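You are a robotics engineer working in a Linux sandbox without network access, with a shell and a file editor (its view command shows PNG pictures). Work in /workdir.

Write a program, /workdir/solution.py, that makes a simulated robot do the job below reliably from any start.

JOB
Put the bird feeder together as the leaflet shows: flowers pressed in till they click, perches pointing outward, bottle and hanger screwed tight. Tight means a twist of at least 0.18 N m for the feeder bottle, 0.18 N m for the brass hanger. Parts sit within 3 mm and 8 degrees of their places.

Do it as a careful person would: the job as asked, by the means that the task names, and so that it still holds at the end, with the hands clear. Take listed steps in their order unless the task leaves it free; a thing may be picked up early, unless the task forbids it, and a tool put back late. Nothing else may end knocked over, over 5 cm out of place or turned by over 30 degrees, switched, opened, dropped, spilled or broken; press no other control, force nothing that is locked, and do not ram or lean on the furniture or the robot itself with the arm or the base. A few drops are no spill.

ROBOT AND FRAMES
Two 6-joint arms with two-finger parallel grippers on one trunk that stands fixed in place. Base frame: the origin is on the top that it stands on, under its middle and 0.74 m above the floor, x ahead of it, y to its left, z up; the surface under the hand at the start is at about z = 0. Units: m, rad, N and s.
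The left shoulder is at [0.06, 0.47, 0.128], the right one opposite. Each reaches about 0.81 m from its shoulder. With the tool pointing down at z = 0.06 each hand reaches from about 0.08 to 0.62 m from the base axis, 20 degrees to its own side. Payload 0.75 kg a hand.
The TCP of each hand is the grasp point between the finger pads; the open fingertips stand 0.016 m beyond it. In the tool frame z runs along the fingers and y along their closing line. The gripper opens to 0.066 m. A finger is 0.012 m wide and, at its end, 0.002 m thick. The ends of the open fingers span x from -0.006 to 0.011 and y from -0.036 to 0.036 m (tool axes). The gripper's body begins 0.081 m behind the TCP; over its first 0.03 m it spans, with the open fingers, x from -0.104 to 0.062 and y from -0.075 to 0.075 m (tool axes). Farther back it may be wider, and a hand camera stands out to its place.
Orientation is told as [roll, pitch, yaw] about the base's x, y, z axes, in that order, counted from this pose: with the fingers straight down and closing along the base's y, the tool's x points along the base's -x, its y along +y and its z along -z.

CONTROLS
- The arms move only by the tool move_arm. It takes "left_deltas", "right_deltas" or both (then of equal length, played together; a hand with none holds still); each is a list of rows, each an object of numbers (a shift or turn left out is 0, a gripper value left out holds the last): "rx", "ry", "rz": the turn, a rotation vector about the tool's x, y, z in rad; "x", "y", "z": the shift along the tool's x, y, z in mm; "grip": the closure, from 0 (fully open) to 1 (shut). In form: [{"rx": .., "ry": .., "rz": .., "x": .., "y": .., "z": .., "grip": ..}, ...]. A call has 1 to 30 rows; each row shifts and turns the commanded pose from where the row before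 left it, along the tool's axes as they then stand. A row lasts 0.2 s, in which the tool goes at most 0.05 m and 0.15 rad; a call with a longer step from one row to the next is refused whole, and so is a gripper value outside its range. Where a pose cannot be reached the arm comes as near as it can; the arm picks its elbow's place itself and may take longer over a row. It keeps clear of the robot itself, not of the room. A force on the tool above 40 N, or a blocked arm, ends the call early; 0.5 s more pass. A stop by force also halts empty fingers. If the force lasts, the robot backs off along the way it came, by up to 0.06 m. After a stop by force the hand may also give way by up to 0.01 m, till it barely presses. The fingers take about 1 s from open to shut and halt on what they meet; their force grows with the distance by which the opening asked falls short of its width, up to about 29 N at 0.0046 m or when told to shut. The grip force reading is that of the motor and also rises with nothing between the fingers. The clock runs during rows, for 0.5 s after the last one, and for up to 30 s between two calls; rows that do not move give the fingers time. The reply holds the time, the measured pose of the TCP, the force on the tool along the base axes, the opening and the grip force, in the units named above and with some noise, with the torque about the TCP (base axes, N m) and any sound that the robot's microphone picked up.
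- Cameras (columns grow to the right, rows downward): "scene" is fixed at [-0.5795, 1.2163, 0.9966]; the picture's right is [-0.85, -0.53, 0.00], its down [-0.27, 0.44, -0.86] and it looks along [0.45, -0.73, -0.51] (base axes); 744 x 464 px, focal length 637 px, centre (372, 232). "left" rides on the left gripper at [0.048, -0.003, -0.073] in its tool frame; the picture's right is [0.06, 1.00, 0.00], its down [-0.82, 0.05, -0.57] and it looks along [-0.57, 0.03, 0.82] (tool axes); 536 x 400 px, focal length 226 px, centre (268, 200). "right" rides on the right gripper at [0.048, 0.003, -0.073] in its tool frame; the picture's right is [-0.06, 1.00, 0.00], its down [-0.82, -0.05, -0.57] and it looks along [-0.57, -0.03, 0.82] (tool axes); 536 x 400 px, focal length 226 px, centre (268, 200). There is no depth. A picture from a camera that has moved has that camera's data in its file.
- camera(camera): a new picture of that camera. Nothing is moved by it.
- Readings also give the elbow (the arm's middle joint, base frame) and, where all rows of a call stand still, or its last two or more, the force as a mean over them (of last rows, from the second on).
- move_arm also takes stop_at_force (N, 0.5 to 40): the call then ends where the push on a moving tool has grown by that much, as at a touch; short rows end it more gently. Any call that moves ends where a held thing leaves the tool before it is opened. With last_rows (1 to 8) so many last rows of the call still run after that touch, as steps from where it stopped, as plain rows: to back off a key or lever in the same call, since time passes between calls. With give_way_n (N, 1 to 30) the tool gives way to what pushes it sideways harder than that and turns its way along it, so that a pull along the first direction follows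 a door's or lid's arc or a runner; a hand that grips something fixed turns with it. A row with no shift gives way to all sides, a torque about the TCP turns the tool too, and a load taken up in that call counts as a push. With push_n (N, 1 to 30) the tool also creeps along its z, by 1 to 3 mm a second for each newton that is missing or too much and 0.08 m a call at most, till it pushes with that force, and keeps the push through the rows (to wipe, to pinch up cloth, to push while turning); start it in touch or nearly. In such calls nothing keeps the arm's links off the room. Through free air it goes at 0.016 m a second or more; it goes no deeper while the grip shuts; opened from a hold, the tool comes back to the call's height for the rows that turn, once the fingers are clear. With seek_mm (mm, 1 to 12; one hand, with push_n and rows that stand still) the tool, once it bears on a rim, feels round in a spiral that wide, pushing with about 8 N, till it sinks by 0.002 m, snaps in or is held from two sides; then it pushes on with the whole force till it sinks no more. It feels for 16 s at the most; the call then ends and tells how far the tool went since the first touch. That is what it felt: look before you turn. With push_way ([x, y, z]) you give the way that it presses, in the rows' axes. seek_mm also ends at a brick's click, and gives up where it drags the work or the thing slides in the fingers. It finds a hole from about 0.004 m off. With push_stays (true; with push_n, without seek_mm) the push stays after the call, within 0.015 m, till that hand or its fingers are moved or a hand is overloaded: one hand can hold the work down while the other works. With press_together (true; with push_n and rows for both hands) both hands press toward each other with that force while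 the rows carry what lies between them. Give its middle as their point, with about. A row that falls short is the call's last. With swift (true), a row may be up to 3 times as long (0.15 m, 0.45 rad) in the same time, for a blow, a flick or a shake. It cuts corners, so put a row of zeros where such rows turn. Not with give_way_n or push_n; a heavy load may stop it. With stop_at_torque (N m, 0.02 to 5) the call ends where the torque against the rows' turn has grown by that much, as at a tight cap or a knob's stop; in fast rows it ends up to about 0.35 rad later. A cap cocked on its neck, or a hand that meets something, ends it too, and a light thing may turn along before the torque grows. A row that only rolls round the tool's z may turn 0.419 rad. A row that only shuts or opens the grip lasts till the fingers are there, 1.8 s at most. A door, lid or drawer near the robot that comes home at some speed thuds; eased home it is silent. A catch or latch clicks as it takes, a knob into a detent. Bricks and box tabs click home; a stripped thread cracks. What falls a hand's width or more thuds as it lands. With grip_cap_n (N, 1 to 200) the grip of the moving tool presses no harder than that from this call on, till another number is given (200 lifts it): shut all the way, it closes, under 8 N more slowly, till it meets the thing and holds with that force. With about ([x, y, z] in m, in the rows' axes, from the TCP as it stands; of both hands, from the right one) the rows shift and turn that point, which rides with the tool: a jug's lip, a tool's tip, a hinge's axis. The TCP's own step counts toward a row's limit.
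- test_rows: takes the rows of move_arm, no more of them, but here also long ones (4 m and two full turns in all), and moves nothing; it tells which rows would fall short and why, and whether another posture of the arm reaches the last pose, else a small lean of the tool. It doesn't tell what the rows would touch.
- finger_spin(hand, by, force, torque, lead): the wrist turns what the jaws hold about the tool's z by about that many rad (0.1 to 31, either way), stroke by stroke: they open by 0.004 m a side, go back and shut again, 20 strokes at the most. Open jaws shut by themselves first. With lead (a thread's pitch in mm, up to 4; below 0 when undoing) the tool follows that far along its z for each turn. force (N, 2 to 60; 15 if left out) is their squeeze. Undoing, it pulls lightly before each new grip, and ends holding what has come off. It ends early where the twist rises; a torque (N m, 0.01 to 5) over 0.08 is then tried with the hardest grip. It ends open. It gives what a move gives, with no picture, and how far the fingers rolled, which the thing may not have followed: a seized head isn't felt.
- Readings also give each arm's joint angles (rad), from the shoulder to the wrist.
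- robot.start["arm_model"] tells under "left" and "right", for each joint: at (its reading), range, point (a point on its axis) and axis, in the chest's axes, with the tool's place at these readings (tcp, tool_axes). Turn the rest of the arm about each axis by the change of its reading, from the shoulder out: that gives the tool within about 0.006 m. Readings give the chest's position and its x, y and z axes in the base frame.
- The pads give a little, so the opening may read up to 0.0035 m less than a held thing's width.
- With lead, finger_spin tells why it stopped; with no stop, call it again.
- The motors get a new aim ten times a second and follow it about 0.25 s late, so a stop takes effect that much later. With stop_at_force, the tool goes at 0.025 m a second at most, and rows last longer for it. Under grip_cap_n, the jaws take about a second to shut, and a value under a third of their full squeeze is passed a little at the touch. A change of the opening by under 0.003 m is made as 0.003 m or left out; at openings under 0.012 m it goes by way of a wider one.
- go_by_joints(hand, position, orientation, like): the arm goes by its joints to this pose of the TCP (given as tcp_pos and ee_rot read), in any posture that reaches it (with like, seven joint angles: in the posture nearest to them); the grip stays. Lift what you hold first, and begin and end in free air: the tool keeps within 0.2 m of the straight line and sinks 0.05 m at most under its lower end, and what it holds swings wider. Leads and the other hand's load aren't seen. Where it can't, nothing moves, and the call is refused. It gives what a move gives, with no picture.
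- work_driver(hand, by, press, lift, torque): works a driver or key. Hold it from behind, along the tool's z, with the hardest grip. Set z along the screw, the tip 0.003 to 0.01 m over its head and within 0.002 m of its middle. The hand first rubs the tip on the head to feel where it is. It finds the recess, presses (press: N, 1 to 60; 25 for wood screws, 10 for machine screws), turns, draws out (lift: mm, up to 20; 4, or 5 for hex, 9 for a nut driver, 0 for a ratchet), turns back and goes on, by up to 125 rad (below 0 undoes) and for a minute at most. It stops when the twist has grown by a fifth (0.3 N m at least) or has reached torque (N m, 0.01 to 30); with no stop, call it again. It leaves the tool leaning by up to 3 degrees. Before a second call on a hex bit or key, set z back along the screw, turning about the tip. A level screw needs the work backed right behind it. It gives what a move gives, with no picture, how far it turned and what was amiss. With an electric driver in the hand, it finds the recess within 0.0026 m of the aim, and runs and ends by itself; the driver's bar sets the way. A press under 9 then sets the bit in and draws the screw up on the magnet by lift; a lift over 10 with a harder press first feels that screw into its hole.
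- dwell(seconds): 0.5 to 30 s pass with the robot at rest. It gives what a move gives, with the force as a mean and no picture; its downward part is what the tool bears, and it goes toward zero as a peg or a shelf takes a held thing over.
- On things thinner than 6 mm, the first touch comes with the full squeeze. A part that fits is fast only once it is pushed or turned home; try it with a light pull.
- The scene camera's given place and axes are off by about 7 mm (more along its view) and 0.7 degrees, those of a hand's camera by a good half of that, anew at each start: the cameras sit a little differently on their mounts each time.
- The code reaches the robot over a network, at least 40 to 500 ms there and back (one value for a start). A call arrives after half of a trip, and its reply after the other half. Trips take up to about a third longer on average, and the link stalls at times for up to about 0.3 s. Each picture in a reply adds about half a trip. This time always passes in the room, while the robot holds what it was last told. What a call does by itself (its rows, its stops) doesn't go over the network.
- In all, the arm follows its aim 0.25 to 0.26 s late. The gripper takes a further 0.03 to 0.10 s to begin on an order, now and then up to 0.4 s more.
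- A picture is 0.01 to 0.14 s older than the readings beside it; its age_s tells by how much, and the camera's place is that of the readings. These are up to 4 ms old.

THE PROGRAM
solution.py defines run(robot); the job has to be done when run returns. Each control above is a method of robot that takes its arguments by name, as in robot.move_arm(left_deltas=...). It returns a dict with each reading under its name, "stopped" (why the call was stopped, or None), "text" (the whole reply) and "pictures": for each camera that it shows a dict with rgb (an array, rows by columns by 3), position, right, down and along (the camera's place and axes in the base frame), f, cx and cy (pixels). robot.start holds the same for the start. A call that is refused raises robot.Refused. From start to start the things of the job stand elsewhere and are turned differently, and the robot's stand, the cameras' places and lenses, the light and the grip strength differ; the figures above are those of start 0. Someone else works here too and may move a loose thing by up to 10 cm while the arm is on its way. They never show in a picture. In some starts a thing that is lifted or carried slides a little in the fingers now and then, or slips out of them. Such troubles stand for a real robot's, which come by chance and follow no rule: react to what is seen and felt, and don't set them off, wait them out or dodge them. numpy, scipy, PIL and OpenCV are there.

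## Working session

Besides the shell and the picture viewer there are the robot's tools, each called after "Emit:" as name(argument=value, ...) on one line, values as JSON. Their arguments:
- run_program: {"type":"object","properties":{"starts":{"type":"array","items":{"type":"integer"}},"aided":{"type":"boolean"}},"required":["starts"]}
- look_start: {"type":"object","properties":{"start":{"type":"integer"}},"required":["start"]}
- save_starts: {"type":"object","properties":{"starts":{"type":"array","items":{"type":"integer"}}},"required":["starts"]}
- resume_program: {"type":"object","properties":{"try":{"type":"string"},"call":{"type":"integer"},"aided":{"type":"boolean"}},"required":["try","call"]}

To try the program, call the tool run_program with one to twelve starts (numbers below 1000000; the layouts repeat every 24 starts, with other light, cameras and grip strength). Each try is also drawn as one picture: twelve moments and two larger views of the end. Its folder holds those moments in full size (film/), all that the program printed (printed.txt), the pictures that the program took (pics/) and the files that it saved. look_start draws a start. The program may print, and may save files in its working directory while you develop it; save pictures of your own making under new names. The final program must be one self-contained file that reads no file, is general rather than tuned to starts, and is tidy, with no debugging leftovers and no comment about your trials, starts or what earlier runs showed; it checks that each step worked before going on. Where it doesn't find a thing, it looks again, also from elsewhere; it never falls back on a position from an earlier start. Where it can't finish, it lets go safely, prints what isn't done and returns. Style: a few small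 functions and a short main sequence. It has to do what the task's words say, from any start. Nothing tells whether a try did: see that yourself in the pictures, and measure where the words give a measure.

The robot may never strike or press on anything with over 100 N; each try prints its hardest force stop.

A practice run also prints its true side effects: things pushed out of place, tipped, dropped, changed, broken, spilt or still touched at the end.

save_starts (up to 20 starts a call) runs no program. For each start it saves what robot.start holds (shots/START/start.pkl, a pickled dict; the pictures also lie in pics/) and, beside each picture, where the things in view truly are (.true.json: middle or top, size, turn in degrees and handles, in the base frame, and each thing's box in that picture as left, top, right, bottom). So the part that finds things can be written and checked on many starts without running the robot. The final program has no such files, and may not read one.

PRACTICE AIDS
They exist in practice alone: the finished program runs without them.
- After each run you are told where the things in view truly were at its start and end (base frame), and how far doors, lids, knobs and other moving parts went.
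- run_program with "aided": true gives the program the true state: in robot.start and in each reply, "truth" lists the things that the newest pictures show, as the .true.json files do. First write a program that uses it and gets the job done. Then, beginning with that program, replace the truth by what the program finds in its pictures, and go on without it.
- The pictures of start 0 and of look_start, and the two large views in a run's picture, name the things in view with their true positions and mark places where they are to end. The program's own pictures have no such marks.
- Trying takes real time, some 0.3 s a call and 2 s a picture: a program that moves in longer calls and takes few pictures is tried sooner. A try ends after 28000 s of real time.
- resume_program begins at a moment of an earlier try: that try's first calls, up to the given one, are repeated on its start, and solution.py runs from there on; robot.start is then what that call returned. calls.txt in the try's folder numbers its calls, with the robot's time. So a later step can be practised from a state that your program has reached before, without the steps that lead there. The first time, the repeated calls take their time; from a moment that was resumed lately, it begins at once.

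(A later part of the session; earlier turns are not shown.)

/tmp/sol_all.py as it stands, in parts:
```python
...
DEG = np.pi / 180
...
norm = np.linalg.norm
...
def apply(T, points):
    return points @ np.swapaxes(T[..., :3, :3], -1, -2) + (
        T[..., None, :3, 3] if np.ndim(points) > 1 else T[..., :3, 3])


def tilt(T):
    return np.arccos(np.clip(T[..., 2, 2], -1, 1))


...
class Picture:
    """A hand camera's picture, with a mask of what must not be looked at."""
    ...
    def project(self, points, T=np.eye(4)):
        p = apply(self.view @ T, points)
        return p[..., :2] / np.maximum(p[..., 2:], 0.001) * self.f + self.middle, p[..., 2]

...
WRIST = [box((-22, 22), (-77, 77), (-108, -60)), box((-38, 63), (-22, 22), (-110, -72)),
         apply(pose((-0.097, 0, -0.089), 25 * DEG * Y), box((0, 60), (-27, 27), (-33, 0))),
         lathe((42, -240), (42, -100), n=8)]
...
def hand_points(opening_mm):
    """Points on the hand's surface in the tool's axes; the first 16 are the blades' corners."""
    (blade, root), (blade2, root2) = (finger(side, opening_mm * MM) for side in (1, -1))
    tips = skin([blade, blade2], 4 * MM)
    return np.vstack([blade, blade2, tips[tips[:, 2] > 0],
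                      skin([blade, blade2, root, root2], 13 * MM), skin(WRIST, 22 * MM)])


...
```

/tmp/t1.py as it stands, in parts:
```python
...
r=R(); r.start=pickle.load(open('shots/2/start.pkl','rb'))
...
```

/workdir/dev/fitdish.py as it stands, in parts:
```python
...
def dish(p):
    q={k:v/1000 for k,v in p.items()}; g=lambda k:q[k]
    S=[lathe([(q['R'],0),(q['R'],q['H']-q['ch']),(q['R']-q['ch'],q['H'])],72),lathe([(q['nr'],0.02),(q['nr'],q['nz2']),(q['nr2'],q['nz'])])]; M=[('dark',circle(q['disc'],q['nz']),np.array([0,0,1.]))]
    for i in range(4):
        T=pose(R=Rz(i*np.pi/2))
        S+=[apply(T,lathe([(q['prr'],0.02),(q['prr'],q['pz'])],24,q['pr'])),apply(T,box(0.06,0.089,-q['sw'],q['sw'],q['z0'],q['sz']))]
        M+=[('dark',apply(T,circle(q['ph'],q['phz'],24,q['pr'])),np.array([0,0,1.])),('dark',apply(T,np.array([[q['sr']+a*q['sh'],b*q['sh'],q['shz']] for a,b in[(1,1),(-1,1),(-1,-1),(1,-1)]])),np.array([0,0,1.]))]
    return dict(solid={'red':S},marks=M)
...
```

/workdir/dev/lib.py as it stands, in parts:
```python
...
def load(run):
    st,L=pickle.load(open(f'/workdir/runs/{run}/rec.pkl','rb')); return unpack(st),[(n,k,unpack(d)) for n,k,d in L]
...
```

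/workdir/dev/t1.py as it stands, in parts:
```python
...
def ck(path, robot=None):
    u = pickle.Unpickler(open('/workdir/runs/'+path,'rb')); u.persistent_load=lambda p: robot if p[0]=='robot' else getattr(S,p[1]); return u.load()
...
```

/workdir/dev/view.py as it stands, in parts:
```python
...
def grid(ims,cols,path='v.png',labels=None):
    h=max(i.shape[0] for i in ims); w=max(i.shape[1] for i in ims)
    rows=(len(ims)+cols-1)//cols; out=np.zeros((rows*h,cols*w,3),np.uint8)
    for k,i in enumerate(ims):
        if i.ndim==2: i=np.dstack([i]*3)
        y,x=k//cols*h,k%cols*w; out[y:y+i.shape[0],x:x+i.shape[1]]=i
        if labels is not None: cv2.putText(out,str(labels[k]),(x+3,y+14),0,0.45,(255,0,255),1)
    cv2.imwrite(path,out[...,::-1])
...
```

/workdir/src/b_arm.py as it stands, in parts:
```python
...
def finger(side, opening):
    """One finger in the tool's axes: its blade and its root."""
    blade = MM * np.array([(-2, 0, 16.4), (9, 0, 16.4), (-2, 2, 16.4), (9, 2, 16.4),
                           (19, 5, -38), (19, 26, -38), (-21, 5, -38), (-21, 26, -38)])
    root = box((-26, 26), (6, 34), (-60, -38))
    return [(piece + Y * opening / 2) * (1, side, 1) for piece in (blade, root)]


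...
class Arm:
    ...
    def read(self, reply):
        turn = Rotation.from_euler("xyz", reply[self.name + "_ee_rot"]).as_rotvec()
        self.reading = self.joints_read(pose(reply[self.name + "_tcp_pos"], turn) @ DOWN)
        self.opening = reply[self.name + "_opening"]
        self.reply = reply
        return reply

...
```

Emit:
run_program(starts=[2,6], aided=true)

```text
start 2: the program ran to its end; ended at 451 s after 191 calls; force stops 1, the hardest at 51 N; side effects: feeder dish is still touched; feeder moat is still touched; picture: runs/016_start2/film.png
truly, at the start (base frame, m): feeder dish middle [0.221, 0.004, 0.022], turned 85.0 degrees; black perch middle [0.298, -0.396, 0.008], turned -59.0 degrees; black perch middle [0.117, -0.167, 0.008], turned 13.0 degrees; black perch middle [0.526, -0.152, 0.008], turned -142.0 degrees; black perch middle [0.501, 0.021, 0.008], turned 111.0 degrees; white seal middle [0.091, 0.259, 0.005], turned -61.0 degrees; green ant moat middle [0.488, 0.373, 0.011], turned 59.0 degrees; yellow flower middle [0.375, -0.005, 0.013], turned -73.0 degrees; yellow flower middle [0.429, 0.234, 0.013], turned 138.0 degrees; yellow flower middle [0.239, 0.403, 0.013], turned 44.0 degrees; yellow flower middle [0.372, 0.044, 0.013], turned -95.0 degrees; feeder bottle middle [0.488, 0.13, 0.029], turned -12.0 degrees; brass hanger middle [0.205, -0.334, 0.009], turned -3.0 degrees; perch holder middle [0.33, -0.235, 0.009], turned -90.0 degrees; flower holder middle [0.28, 0.21, 0.008], turned -90.0 degrees; leaflet middle [0.718, 0.037, 0.133], turned -86.0 degrees
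truly, at the end (base frame, m): feeder dish middle [0.219, 0.012, 0.022], turned 65.0 degrees; black perch middle [0.117, -0.167, 0.008], turned 13.0 degrees; black perch middle [0.526, -0.152, 0.008], turned -142.0 degrees; black perch middle [0.501, 0.021, 0.008], turned 111.0 degrees; white seal middle [0.219, 0.012, 0.028], turned -115.0 degrees; green ant moat middle [0.201, 0.02, 0.201], turned -139.0 degrees; yellow flower middle [0.375, -0.005, 0.013], turned -73.0 degrees; yellow flower middle [0.429, 0.234, 0.013], turned 138.0 degrees; yellow flower middle [0.239, 0.403, 0.013], turned 44.0 degrees; yellow flower middle [0.372, 0.044, 0.013], turned -95.0 degrees; feeder bottle middle [0.219, 0.012, 0.111], turned -54.0 degrees; brass hanger middle [0.205, -0.334, 0.009], turned -3.0 degrees; perch holder middle [0.33, -0.235, 0.009], turned -90.0 degrees; flower holder middle [0.28, 0.21, 0.008], turned -90.0 degrees
Traceback (most recent call last):
  File "solution.py", line 1469, in run
    try: globals().get('probe', _run)(r)
         ~~~~~~~~~~~~~~~~~~~~~~~~~~~~^^^
  File "solution.py", line 1533, in probe
    line_up(w, arm, seat, 0.035, 0.03); tr(robot, arm.name, 'moat', 'bottle', 'dish')
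    ~~~~~~~^^^^^^^^^^^^^^^^^^^^^^^^^^^
  File "solution.py", line 1278, in line_up
    raise Setback("the dish is not where it was")
<run_path>.Setback: the dish is not where it was

calls 191 pics 48 t 450.8 cpu 48

start 6: the program ran to its end; ended at 358 s after 153 calls; force stops 1, the hardest at 40 N; side effects: none; picture: runs/016_start6/film.png
truly, at the start (base frame, m): feeder dish middle [0.21, 0.002, 0.022], turned 61.0 degrees; black perch middle [0.218, -0.268, 0.008], turned -170.0 degrees; black perch middle [0.393, -0.032, 0.008], turned -39.0 degrees; black perch middle [0.472, -0.46, 0.008], turned -90.0 degrees; black perch middle [0.475, -0.161, 0.008], turned 96.0 degrees; white seal middle [0.345, 0.392, 0.005], turned -45.0 degrees; green ant moat middle [0.253, 0.417, 0.011], turned 105.0 degrees; yellow flower middle [0.478, 0.082, 0.013], turned 135.0 degrees; yellow flower middle [0.366, 0.096, 0.013], turned -73.0 degrees; yellow flower middle [0.4, 0.204, 0.013], turned 8.0 degrees; yellow flower middle [0.194, 0.323, 0.013], turned -178.0 degrees; feeder bottle middle [0.547, 0.366, 0.029], turned -151.0 degrees; brass hanger middle [0.141, -0.188, 0.009], turned 105.0 degrees; perch holder middle [0.333, -0.248, 0.009], turned -85.0 degrees; flower holder middle [0.287, 0.232, 0.008], turned -91.0 degrees; leaflet middle [0.685, -0.013, 0.133], turned -84.0 degrees
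truly, at the end (base frame, m): feeder dish middle [0.21, 0.003, 0.022], turned 61.0 degrees; black perch middle [0.218, -0.268, 0.008], turned -170.0 degrees; black perch middle [0.393, -0.032, 0.008], turned -39.0 degrees; black perch middle [0.472, -0.46, 0.008], turned -90.0 degrees; black perch middle [0.475, -0.161, 0.008], turned 96.0 degrees; white seal middle [0.21, 0.003, 0.028], turned -25.0 degrees; green ant moat middle [0.253, 0.417, 0.011], turned 105.0 degrees; yellow flower middle [0.478, 0.082, 0.013], turned 135.0 degrees; yellow flower middle [0.366, 0.096, 0.013], turned -73.0 degrees; yellow flower middle [0.4, 0.204, 0.013], turned 8.0 degrees; yellow flower middle [0.194, 0.323, 0.013], turned -178.0 degrees; feeder bottle middle [0.21, 0.003, 0.111], turned 131.0 degrees; brass hanger middle [0.141, -0.188, 0.009], turned 105.0 degrees; flower holder middle [0.287, 0.232, 0.008], turned -91.0 degrees; perch holder middle [0.333, -0.248, 0.009], turned -85.0 degrees
~~~~^
        hand=self.name, position=T[:3, 3].tolist(), orientation=angles.tolist(),
        ^^^^^^^^^^^^^^^^^^^^^^^^^^^^^^^^^^^^^^^^^^^^^^^^^^^^^^^^^^^^^^^^^^^^^^^^
        like=np.insert(aim * self.signs, 2, 0).tolist()))
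        ^^^^^^^^^^^^^^^^^^^^^^^^^^^^^^^^^^^^^^^^^^^^^^^^
  File "solution.py", line 1434, in g
    try: d = f(**k)
             ~^^^^^
           ~~~~~~~~~~~~^^
Refused: it found no way there; nothing moved

calls 153 pics 44 t 358.0 cpu 51
```

```bash
cd /workdir; cut -c1-230 runs/016_start2/out.txt | grep -v "truth dish"
```

```text
#57 CHECKPOINT survey 57
#60 plan seal [ 91.25 258.27   6.12] 0 left tilts 15 15 0 [220.51   3.05  24.39]
#67 pick seal left miss [-0.87 -0.42 -1.11] q 0.72 open 0.0476 6.9
#70 held seal [-0.54 -0.31  0.5 ] [-0.16 -0.54  1.29] q 0.81 187 open 0.0476
#70 dish [-0.44  0.57  0.33] [ 0.1  -0.5   0.02] 0.84 360
#72 lined [ 0.47 -0.48 -0.67]
#73 lower -0.001 [0.4  0.01 1.13] [-1.1, 3.2, 0.5]
#74 held seal [ 0.09 -0.03 -0.32] [ 0.15  1.53 -0.8 ] q 0.54 120 open 0.0476
#74 over [ 0.07 -0.07  1.71] [0.22 1.74 1.02]
#79 plan bottle [488.68 127.71  29.32] 90 left tilts 30 60 None [460. 145.   0.]
#87 pick bottle left miss [-0.35  0.7  -1.22] q 0.5 open 0.0567 33.1
#91 held bottle [-0.45 -0.49  0.49] [0.19 1.09 0.28] q 0.56 135 open 0.0567
#93 put [ 0.8  -1.03  1.63] [0.1, -0.3, 1.8]
#97 plan bottle [458.29 144.65  76.95] 0 left tilts 0 0 0 [219.71   3.69  32.56]
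#102 pick bottle left miss [ 0.02 -1.61 -0.45] q 0.53 open 0.0562 32.9
#107 brace 3 8 -1.789717811190998 [ 4.45  8.61 -0.71] [-0.7, 0.2, 14.9]
#107 CHECKPOINT bottle 107
#109 held bottle [ 1.86 -0.36  7.95] [-0.09 -0.45  0.08] q 0.34 71 open 0.0559
#109 dish [0.57 0.04 0.11] [0.02 0.5  0.07] 0.75 159
#111 held bottle [ 1.9  -0.6   8.02] [ 0.16 -0.31  0.29] q 0.33 68 open 0.0559
#111 dish [ 0.01 -0.22 -0.24] [-0.03 -0.03  0.08] 0.75 162
#120 lined [-0.16  0.82  4.76]
#121    truth bottle [224.   4. 121.] 171.0 1
#121 CHECKPOINT lined_bottle_4 121
#122 lower 0.004 [-1.32  3.1  18.45] [-4.2, 6.4, 8.6]
#122 lowered [223.49   3.2  161.19] q5 2.274 F [-4.2, 6.4, 8.6] M [0.04, -0.22, 0.05] open 0.0559 32.4 brace [-2.8, -0.8, 20.1]
#123    truth bottle [224.   4. 121.] 171.0 0
#124 back [223.18   2.6  158.19] q5 -2.789 F [-0.6, -3.5, 21.8] M [0.54, -0.08, -0.01] open 0.0559 32.6 brace [-1.6, -2.8, 19.8]
#125    truth bottle [224.   4. 121.] 101.0 1
#127 fwd [220.99   1.79 154.2 ] q5 2.789 F [-3.5, 9.8, 5.5] M [-0.56, 0.38, 0.06] open 0.0562 32.6 brace [-0.5, -1.1, 20.2]
#128    truth bottle [222.   3. 119.] 140.0 0
#132 open [220.89   3.59 154.54] q5 -2.796 F [-3.4, 9.6, -3.7] M [-0.24, -0.16, 0.01] open 0.065 0.1 brace [-1.4, -1.3, 20.7]
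#135 fwd [219.99   2.98 151.34] q5 2.779 F [1.2, -6.6, 14.2] M [0.3, 0.39, 0.04] open 0.0569 12.6 brace [-1.6, -0.8, 20.3]
#136    truth bottle [222.   3. 116.] -179.0 0
#139 open [220.79   3.68 151.24] q5 -2.801 F [2.4, -5.0, 3.2] M [0.35, 0.19, 0.0] open 0.065 0.1 brace [-0.1, -1.3, 19.2]
#142 fwd [220.     3.97 148.64] q5 2.788 F [1.8, -10.6, 8.6] M [0.36, 0.12, 0.1] open 0.0572 11.3 brace [-1.7, -2.5, 20.9]
#143    truth bottle [222.   4. 114.] -139.0 0
#146 open [220.79   3.47 148.24] q5 -2.797 F [3.5, -10.4, 5.7] M [0.39, 0.24, -0.02] open 0.0653 0.1 brace [-1.3, -2.5, 22.6]
#149    TEXT move_arm stopped in row 14 (left hand): the torque grew by the amount asked; the commanded pose is now the measured one
#149 STOP move_arm stopped in row 14 (left hand): the torque grew by the amount asked; the commanded pose is now the measured one
#149 fwd [228.82   6.43 145.74] q5 1.73 F [5.1, 1.7, 7.9] M [-0.25, 0.08, -0.09] open 0.053 3.7 brace [-2.3, -1.2, 24.4]
#150    truth bottle [216.   5. 113.] -30.0 1
#150 CHECKPOINT snug_bottle 150
#153    TEXT move_arm stops so far: 1, the hardest at 51 N
#153    TEXT move_arm stopped in row 5 (right hand): the force on the tool passed its limit at 51 N (the readings are from after the stop); the commanded pose is now the measured one
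#153 STOP move_arm stopped in row 5 (right hand): the force on the tool passed its limit at 51 N (the readings are from after the stop); the commanded pose is now the measured one
#154    TEXT move_arm stops so far: 1, the hardest at 51 N
#154 regripped [220.6    5.69 152.94] q5 0.802 F [-0.5, -0.6, 5.4] M [0.15, 0.39, -0.13] open 0.052 32.6 brace [-1.3, 0.1, 0.7]
#155    TEXT move_arm stops so far: 1, the hardest at 51 N
#155 step [221.9    5.78 152.74] q5 0.838 F [-2.3, 2.7, 0.4] M [0.19, 0.04, 0.03] open 0.052 32.1 brace [-1.4, -0.3, -0.2]
#156    TEXT move_arm stops so far: 1, the hardest at 51 N
#156 step [223.41   6.48 152.74] q5 0.888 F [-4.8, 13.6, -1.1] M [-0.25, -0.13, 0.04] open 0.052 32.7 brace [-0.9, 0.1, 0.6]
#157    TEXT move_arm stops so far: 1, the hardest at 51 N
#157 step [223.91   6.57 152.64] q5 0.935 F [-2.0, 7.1, 0.1] M [-0.15, -0.11, 0.1] open 0.052 32.4 brace [-0.2, -0.8, 0.2]
#158    TEXT move_arm stops so far: 1, the hardest at 51 N
#158 step [224.61   6.67 152.64] q5 0.987 F [-2.1, 6.4, 0.0] M [-0.11, -0.1, 0.12] open 0.052 32.8 brace [0.1, -0.3, 0.3]
#159    TEXT move_arm stops so far: 1, the hardest at 51 N
#159 step [224.91   6.77 152.64] q5 1.034 F [-3.1, 11.9, -0.3] M [-0.19, -0.13, 0.09] open 0.052 32.1 brace [-0.2, 0.7, 0.9]
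#160    TEXT move_arm stops so far: 1, the hardest at 51 N
#160 step [225.11   6.77 152.64] q5 1.088 F [-3.8, 10.7, 0.3] M [-0.2, -0.09, 0.11] open 0.052 32.2 brace [-0.3, 0.5, 0.5]
#161    TEXT move_arm stops so far: 1, the hardest at 51 N
#161 step [225.31   6.67 152.54] q5 1.133 F [-2.5, 11.3, -0.5] M [-0.15, -0.1, 0.1] open 0.052 32.0 brace [-0.7, -0.6, 0.7]
#162    TEXT move_arm stops so far: 1, the hardest at 51 N
#162 step [225.61   6.67 152.54] q5 1.189 F [-3.3, 9.6, 0.2] M [-0.19, -0.11, 0.1] open 0.0517 32.2 brace [-0.3, -1.1, 0.8]
#163    TEXT move_arm stops so far: 1, the hardest at 51 N
#163 step [225.01   6.27 152.24] q5 1.237 F [1.7, -6.5, 3.0] M [0.27, 0.01, 0.11] open 0.0517 32.3 brace [-0.6, -0.5, -0.1]
#164    TEXT move_arm stops so far: 1, the hardest at 51 N
#164 step [226.21   6.46 152.24] q5 1.277 F [0.1, 2.1, 0.6] M [0.0, -0.01, 0.14] open 0.0517 32.3 brace [-1.0, -0.8, 0.5]
#165    TEXT move_arm stops so far: 1, the hardest at 51 N
#165 step [226.91   6.46 152.24] q5 1.317 F [-1.0, 5.2, 0.1] M [-0.26, -0.01, 0.34] open 0.0517 32.4 brace [-0.4, -2.8, 1.5]
#166    TEXT move_arm stops so far: 1, the hardest at 51 N
#166 step [228.42   7.16 152.14] q5 1.357 F [3.5, -6.3, 4.3] M [-0.28, -0.05, 0.4] open 0.0515 31.5 brace [0.5, 2.6, -0.5]
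#167    TEXT move_arm stops so far: 1, the hardest at 51 N
#167 step [230.22   7.05 152.25] q5 1.421 F [1.2, 2.8, -0.2] M [-0.32, -0.41, 0.34] open 0.0515 30.9 brace [-0.4, 0.9, 1.0]
#168    TEXT move_arm stops so far: 1, the hardest at 51 N
#168 step [230.72   7.75 152.25] q5 1.471 F [0.8, 5.2, -0.7] M [-0.76, -0.1, 0.33] open 0.051 29.1 brace [-2.1, -1.0, 1.4]
#169    truth bottle [219.   3. 116.] -59.0 5
#170    TEXT move_arm stops so far: 1, the hardest at 51 N
#171    TEXT move_arm stops so far: 1, the hardest at 51 N
#172    TEXT move_arm stops so far: 1, the hardest at 51 N
#173    truth bottle [219.  11. 111.] -54.0 0
#174    TEXT go_by_joints stops so far: 1, the hardest at 51 N
#174 bottle base 32.5
#174 CHECKPOINT bottle_done 174
#175    TEXT move_arm stops so far: 1, the hardest at 51 N
#176    TEXT move_arm stops so far: 1, the hardest at 51 N
#177    TEXT go_by_joints stops so far: 1, the hardest at 51 N
#178    TEXT move_arm stops so far: 1, the hardest at 51 N
#179 plan moat [489.45 371.5   12.41] 0 left tilts 15 15 0 [220.66   3.85 158.24]
#180    TEXT move_arm stops so far: 1, the hardest at 51 N
#182    TEXT move_arm stops so far: 1, the hardest at 51 N
#183    TEXT move_arm stops so far: 1, the hardest at 51 N
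#184    TEXT move_arm stops so far: 1, the hardest at 51 N
#184 pick moat left miss [-1.55  0.19  0.81] q 0.94 open 0.0528 12.0
#185    TEXT move_arm stops so far: 1, the hardest at 51 N
#186    TEXT move_arm stops so far: 1, the hardest at 51 N
#187    TEXT move_arm stops so far: 1, the hardest at 51 N
#188    TEXT move_arm stops so far: 1, the hardest at 51 N
#188 brace 3 8 -1.827603248295365 [ 4.24  8.64 -0.71] [-2.5, -5.6, 17.7]
#188 CHECKPOINT moat 188
#189    TEXT move_arm stops so far: 1, the hardest at 51 N
#190    TEXT move_arm stops so far: 1, the hardest at 51 N
#191 held moat [-0.06 -0.28  0.52] [-0.27 -0.91 -0.17] q 0.66 204 open 0.052
#191 Traceback (most recent call last):
  File "solution.py", line 1469, in run
    try: globals().get('probe', _run)(r)
         ~~~~~~~~~~~~~~~~~~~~~~~~~~~~^^^
  File "solution.py", line 1533, in probe
    line_up(w, arm, seat, 0.035, 0.03); tr(robot, arm.name, 'moat', 'bottle', 'dish')
    ~~~~~~~^^^^^^^^^^^^^^^^^^^^^^^^^^^
  File "solution.py", line 1278, in line_up
    raise Setback("the dish is not where it was")
<run_path>.Setback: the dish is not where it was
```

```bash
cd /workdir && cut -c1-230 runs/016_start6/out.txt | grep -v "truth dish" | head -70
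```

```text
#57 CHECKPOINT survey 57
#60 plan seal [345.54 391.7    6.09] 0 left tilts 15 15 0 [214.68   1.74  24.73]
#67 pick seal left miss [ 0.68  0.66 -1.1 ] q 0.78 open 0.0476 4.6
#70 held seal [-0.09 -0.1   0.51] [ 0.25  0.43 -0.12] q 0.85 198 open 0.0476
#70 dish [ 0.17 -0.81  0.95] [0.17 0.07 0.12] 0.81 412
#72 lined [-0.15  0.03 -0.69]
#73 lower -0.001 [0.   0.51 0.11] [-3.6, 7.4, -1.5]
#74 held seal [ 0.13 -0.05 -0.21] [ 0.1   0.1  -0.86] q 0.53 125 open 0.0476
#74 over [-0.01  0.7   0.28] [0.04 0.03 0.81]
#79 plan bottle [546.85 367.41  27.9 ] 90 left tilts 33 60 None [490. 370.   0.]
#86 pick bottle left miss [ 0.39 -1.6  -0.26] q 0.62 open 0.0564 23.7
#90 held bottle [-0.18 -0.18 -0.55] [-0.97  1.17  0.7 ] q 0.68 162 open 0.0564
#92 put [1.9  1.04 0.04] [-5.9, -1.7, 0.0]
#96 plan bottle [489.83 372.2   77.02] 0 left tilts 0 0 0 [215.32   1.31  33.78]
#101 pick bottle left miss [-0.26  0.85 -0.74] q 0.6 open 0.0567 23.7
#106 brace 2 2 -1.1439739469164825 [ 2.55  8.91 -2.79] [1.0, -6.3, 16.5]
#106 CHECKPOINT bottle 106
#108 held bottle [ 0.74 -0.84 -1.05] [ 0.96  0.45 -2.13] q 0.34 80 open 0.0567
#108 dish [ 0.18 -0.35 -0.32] [-0.09  0.   -0.  ] 0.76 202
#109 lined [-0.26 -0.14 -1.2 ]
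#110    truth bottle [212.   5. 126.] -9.0 0
#110 CHECKPOINT lined_bottle_4 110
#111 lower 0.004 [ 1.32 -0.48  9.12] [0.0, -4.4, 2.3]
#111 lowered [217.29   4.62 153.21] q5 -0.16 F [0.0, -4.4, 2.3] M [0.03, -0.11, 0.01] open 0.0567 23.3 brace [0.5, -4.6, 21.0]
#112    truth bottle [212.   5. 121.] -9.0 0
#113 back [217.48   5.14 152.89] q5 -2.793 F [1.3, -4.0, 3.2] M [0.2, 0.08, -0.03] open 0.0567 24.2 brace [-0.5, -5.0, 21.7]
#114    truth bottle [212.   6. 121.] 143.0 1
#116 fwd [215.76   1.98 147.66] q5 2.781 F [-1.3, 3.7, -0.3] M [-0.55, 0.43, 0.01] open 0.0564 23.0 brace [0.9, -5.7, 21.9]
#117    truth bottle [210.   3. 118.] -176.0 0
#121 open [215.62   2.15 148.15] q5 -2.794 F [-0.2, 3.1, -2.5] M [-0.13, -0.03, 0.0] open 0.066 0.0 brace [0.8, -4.8, 22.4]
#124 fwd [215.95   1.44 145.53] q5 2.782 F [-1.4, 8.4, 0.9] M [-0.16, 0.42, 0.03] open 0.0572 12.7 brace [0.8, -4.1, 23.1]
#125    truth bottle [210.   2. 115.] -135.0 0
#128 open [215.7    2.87 144.55] q5 -2.789 F [1.3, -4.4, -0.1] M [0.14, 0.04, -0.02] open 0.066 0.1 brace [1.1, -2.6, 23.0]
#131 fwd [215.05   1.26 142.14] q5 2.785 F [-2.7, 8.3, 2.5] M [0.12, 0.65, 0.11] open 0.0572 13.5 brace [1.4, -2.1, 22.1]
#132    truth bottle [211.   1. 113.] -95.0 1
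#135 open [215.62   2.19 140.28] q5 -2.789 F [3.8, -11.8, 2.7] M [0.4, -0.01, 0.01] open 0.066 0.0 brace [0.1, -3.3, 23.3]
#138    TEXT move_arm stopped in row 7 (left hand): the torque grew by the amount asked; the commanded pose is now the measured one
#138 STOP move_arm stopped in row 7 (left hand): the torque grew by the amount asked; the commanded pose is now the measured one
#138 fwd [216.46   1.42 138.41] q5 -0.383 F [3.5, -9.6, 4.9] M [0.41, 0.05, -0.65] open 0.0575 14.6 brace [1.1, -3.3, 23.6]
#139    truth bottle [211.   2. 111.] 130.0 0
#139 CHECKPOINT snug_bottle 139
#143 regripped [216.2   -0.5  140.89] q5 -0.051 F [-0.9, 0.9, -2.5] M [-0.06, -0.35, 0.01] open 0.0567 24.2 brace [1.4, -2.8, 23.6]
#144 step [216.7   -0.31 140.92] q5 -0.038 F [1.3, -6.8, 0.3] M [0.25, -0.4, 0.6] open 0.0567 24.3 brace [1.0, -2.5, 24.2]
#145    truth bottle [211.   2. 111.] 131.0 0
#149    truth bottle [210.   2. 111.] 131.0 0
#150 bottle base 32.5
#150 CHECKPOINT bottle_done 150
#151    TEXT move_arm stops so far: 1, the hardest at 40 N
#151    TEXT move_arm stopped in row 12 (right hand): the force on the tool passed its limit at 40 N (the readings are from after the stop) (hand on the other arm); the commanded pose is now the measured one
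#151 STOP move_arm stopped in row 12 (right hand): the force on the tool passed its limit at 40 N (the readings are from after the stop) (hand on the other arm); the commanded pose is now the measured one
#152    TEXT move_arm stops so far: 1, the hardest at 40 N
#153 REFUSED go_by_joints it found no way there; nothing moved
#153 Traceback (most recent call last):
  File "solution.py", line 1469, in run
    try: globals().get('probe', _run)(r)
         ~~~~~~~~~~~~~~~~~~~~~~~~~~~~^^^
  File "solution.py", line 1531, in probe
    arm, seat = fetch(w, MOAT); part = arm.held.part
                ~~~~~^^^^^^^^^
  File "solution.py", line 1412, in fetch
    part = find(world, kind)
  File "solution.py", line 1094, in find
    if part := inspect(world, part):
               ~~~~~~~^^^^^^^^^^^^^
  File "solution.py", line 1076, in inspect
    picture = look_at(world, place, 0.13 + 1.5 * kind.radius + farther, nth)
  File "solution.py", line 972, in look_at
    travel(world, arm, T)
    ~~~~~~^^^^^^^^^^^^^^^
  File "solution.py", line 930, in travel
```

```bash
cd /workdir && python dev/show.py 016_start2 109 123 150 169 173 191 n=3 s=1.0 && cp v.png v1.png && python dev/show.py 016_start6 108 112 118 139 145 149 n=3 s=1.0 && python -c "
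import cv2,numpy as np
cv2.imwrite('v.png',np.vstack([cv2.imread('v1.png'),cv2.imread('v.png')]))"
```

```text
(no output)
```

View /workdir/v.png

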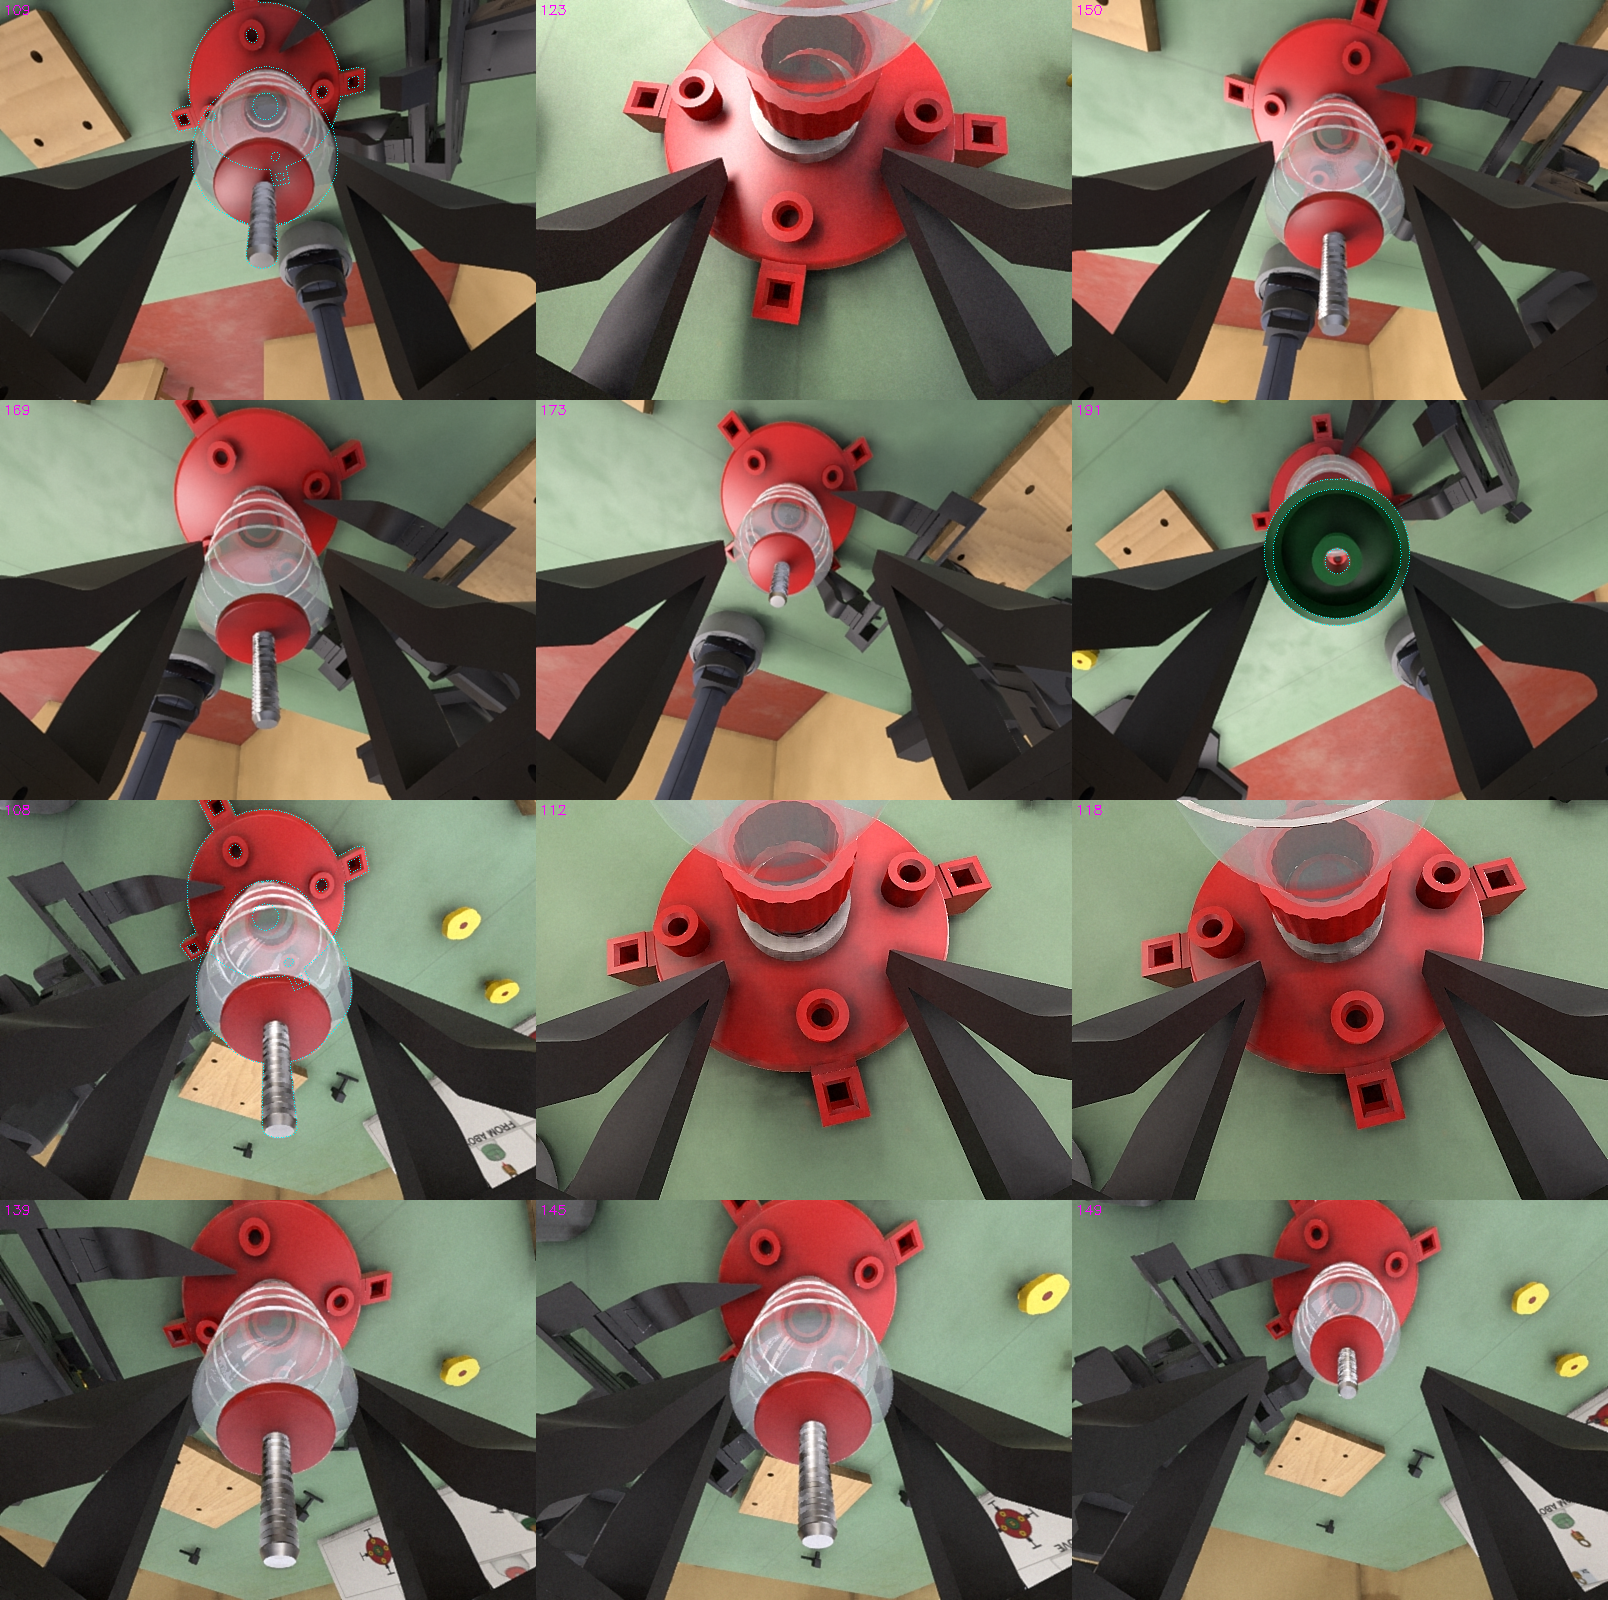

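View /workdir/runs/016_start2/film.png

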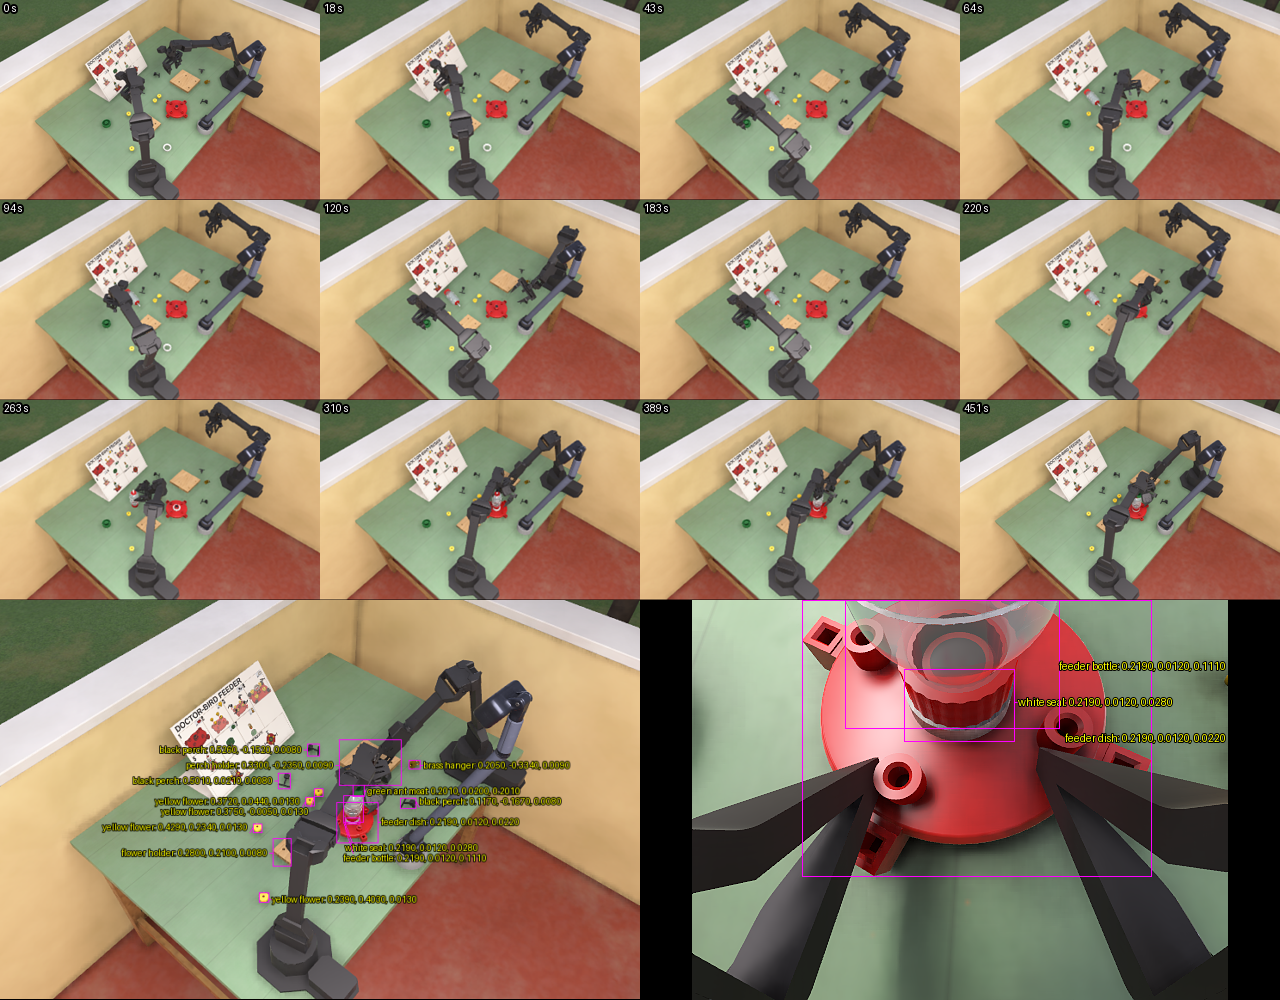

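```bash
cd /workdir/dev; cat > t7.py <<'E'
from t1 import *
from scipy.spatial import cKDTree
def state(run,ckn,n):
    _,(w,*_)=ck(f'{run}/ck_{ckn}.pkl'); st,L=load(run); base=pickle.load(open(f'/workdir/runs/{run}/fits.pkl','rb'))[0]
    for i in range(n-base,0,-1):
        if L[i-1][0]!='camera' and not isinstance(L[i-1][2],str):
            for a in w.arms: a.read(L[i-1][2])
            break
    p=None
    if L[n-1-base][0]=='camera': a=w.arms[L[n-1-base][1]['camera']=='right']; p=Picture(a,L[n-1-base][2]['pictures'][a.name])
    return w,p
def wire(im,p,pieces,T,s,col=(0,255,255)):
    for piece in pieces:
        px,d=p.project(piece,T)
        if d.min()>.01: cv2.polylines(im,[cv2.convexHull(((px+.5)*s).astype(np.int32))],True,col,1)
if __name__=='__main__':
    ims=[]
    for run,c,n in (('016_start2','moat',191),('016_start2','bottle',173),('016_start6','bottle',149),('016_start6','bottle',145)):
        w,p=state(run,c,n); o=p.arm.other; s=1.6
        im=cv2.resize((255*(p.rgb/255.)**.55).astype(np.uint8),None,fx=s,fy=s,interpolation=cv2.INTER_CUBIC)
        wire(im,p,WRIST+finger(1,o.opening)+finger(-1,o.opening),o.tool,s); ims.append(im)
    grid(ims,2,'/workdir/v.png')
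    for run,ns in (('016_start2',(106,107,142,149,153)),('016_start6',(105,106,138))):
        for n in ns:
            w,p=state(run,'bottle',n); l,r=w.arms; T=r.tool; c=w.dish.T[:3,3]
            pts=apply(T,np.array([(-.002,0,.0164),(.065,0,-.061),(.078,0,-.08),(.063,0,-.072)]))
            print(run,n,'lean',180-tilt(T)/DEG,'r',norm((pts-c)[:,:2],axis=1)*1000,'z',pts[:,2]*1000,'gap',cKDTree(apply(T,hand_points(66))).query(apply(l.tool,hand_points(round(l.opening*1000))))[0].min()*1000)
E
python t7.py
```

```text
016_start2 106 lean 44.91576777700425 r [41.769 49.099 53.287 58.141] z [ 25.478 127.586 150.218 133.964] gap 286.6118403380405
016_start2 107 lean 47.641929698154144 r [33.423 45.555 50.844 55.005] z [ 24.522 126.17  148.575 132.104] gap 283.8534504430988
016_start2 142 lean 48.95488690717454 r [28.999 43.399 49.191 52.992] z [ 24.176 125.529 147.809 131.244] gap 26.97031353290232
016_start2 149 lean 49.07997629715362 r [28.26  42.918 48.765 52.52 ] z [ 24.605 125.92  148.186 131.614] gap 22.57007263252536
016_start2 153 lean 49.3004756635282 r [29.421 44.653 50.616 54.242] z [ 28.21  129.427 151.663 135.086] gap 37.73035179899903
016_start6 105 lean 45.22166723878871 r [41.531 49.174 53.446 58.263] z [ 27.151 129.227 151.838 135.556] gap 456.2266408122057
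016_start6 106 lean 47.6758226476571 r [33.406 45.446 50.719 54.889] z [ 23.457 125.109 147.514 131.037] gap 452.29143101981117
016_start6 138 lean 49.58133399521083 r [26.019 41.476 47.506 51.137] z [ 23.512 124.705 146.921 130.314] gap 17.005761160889264
```

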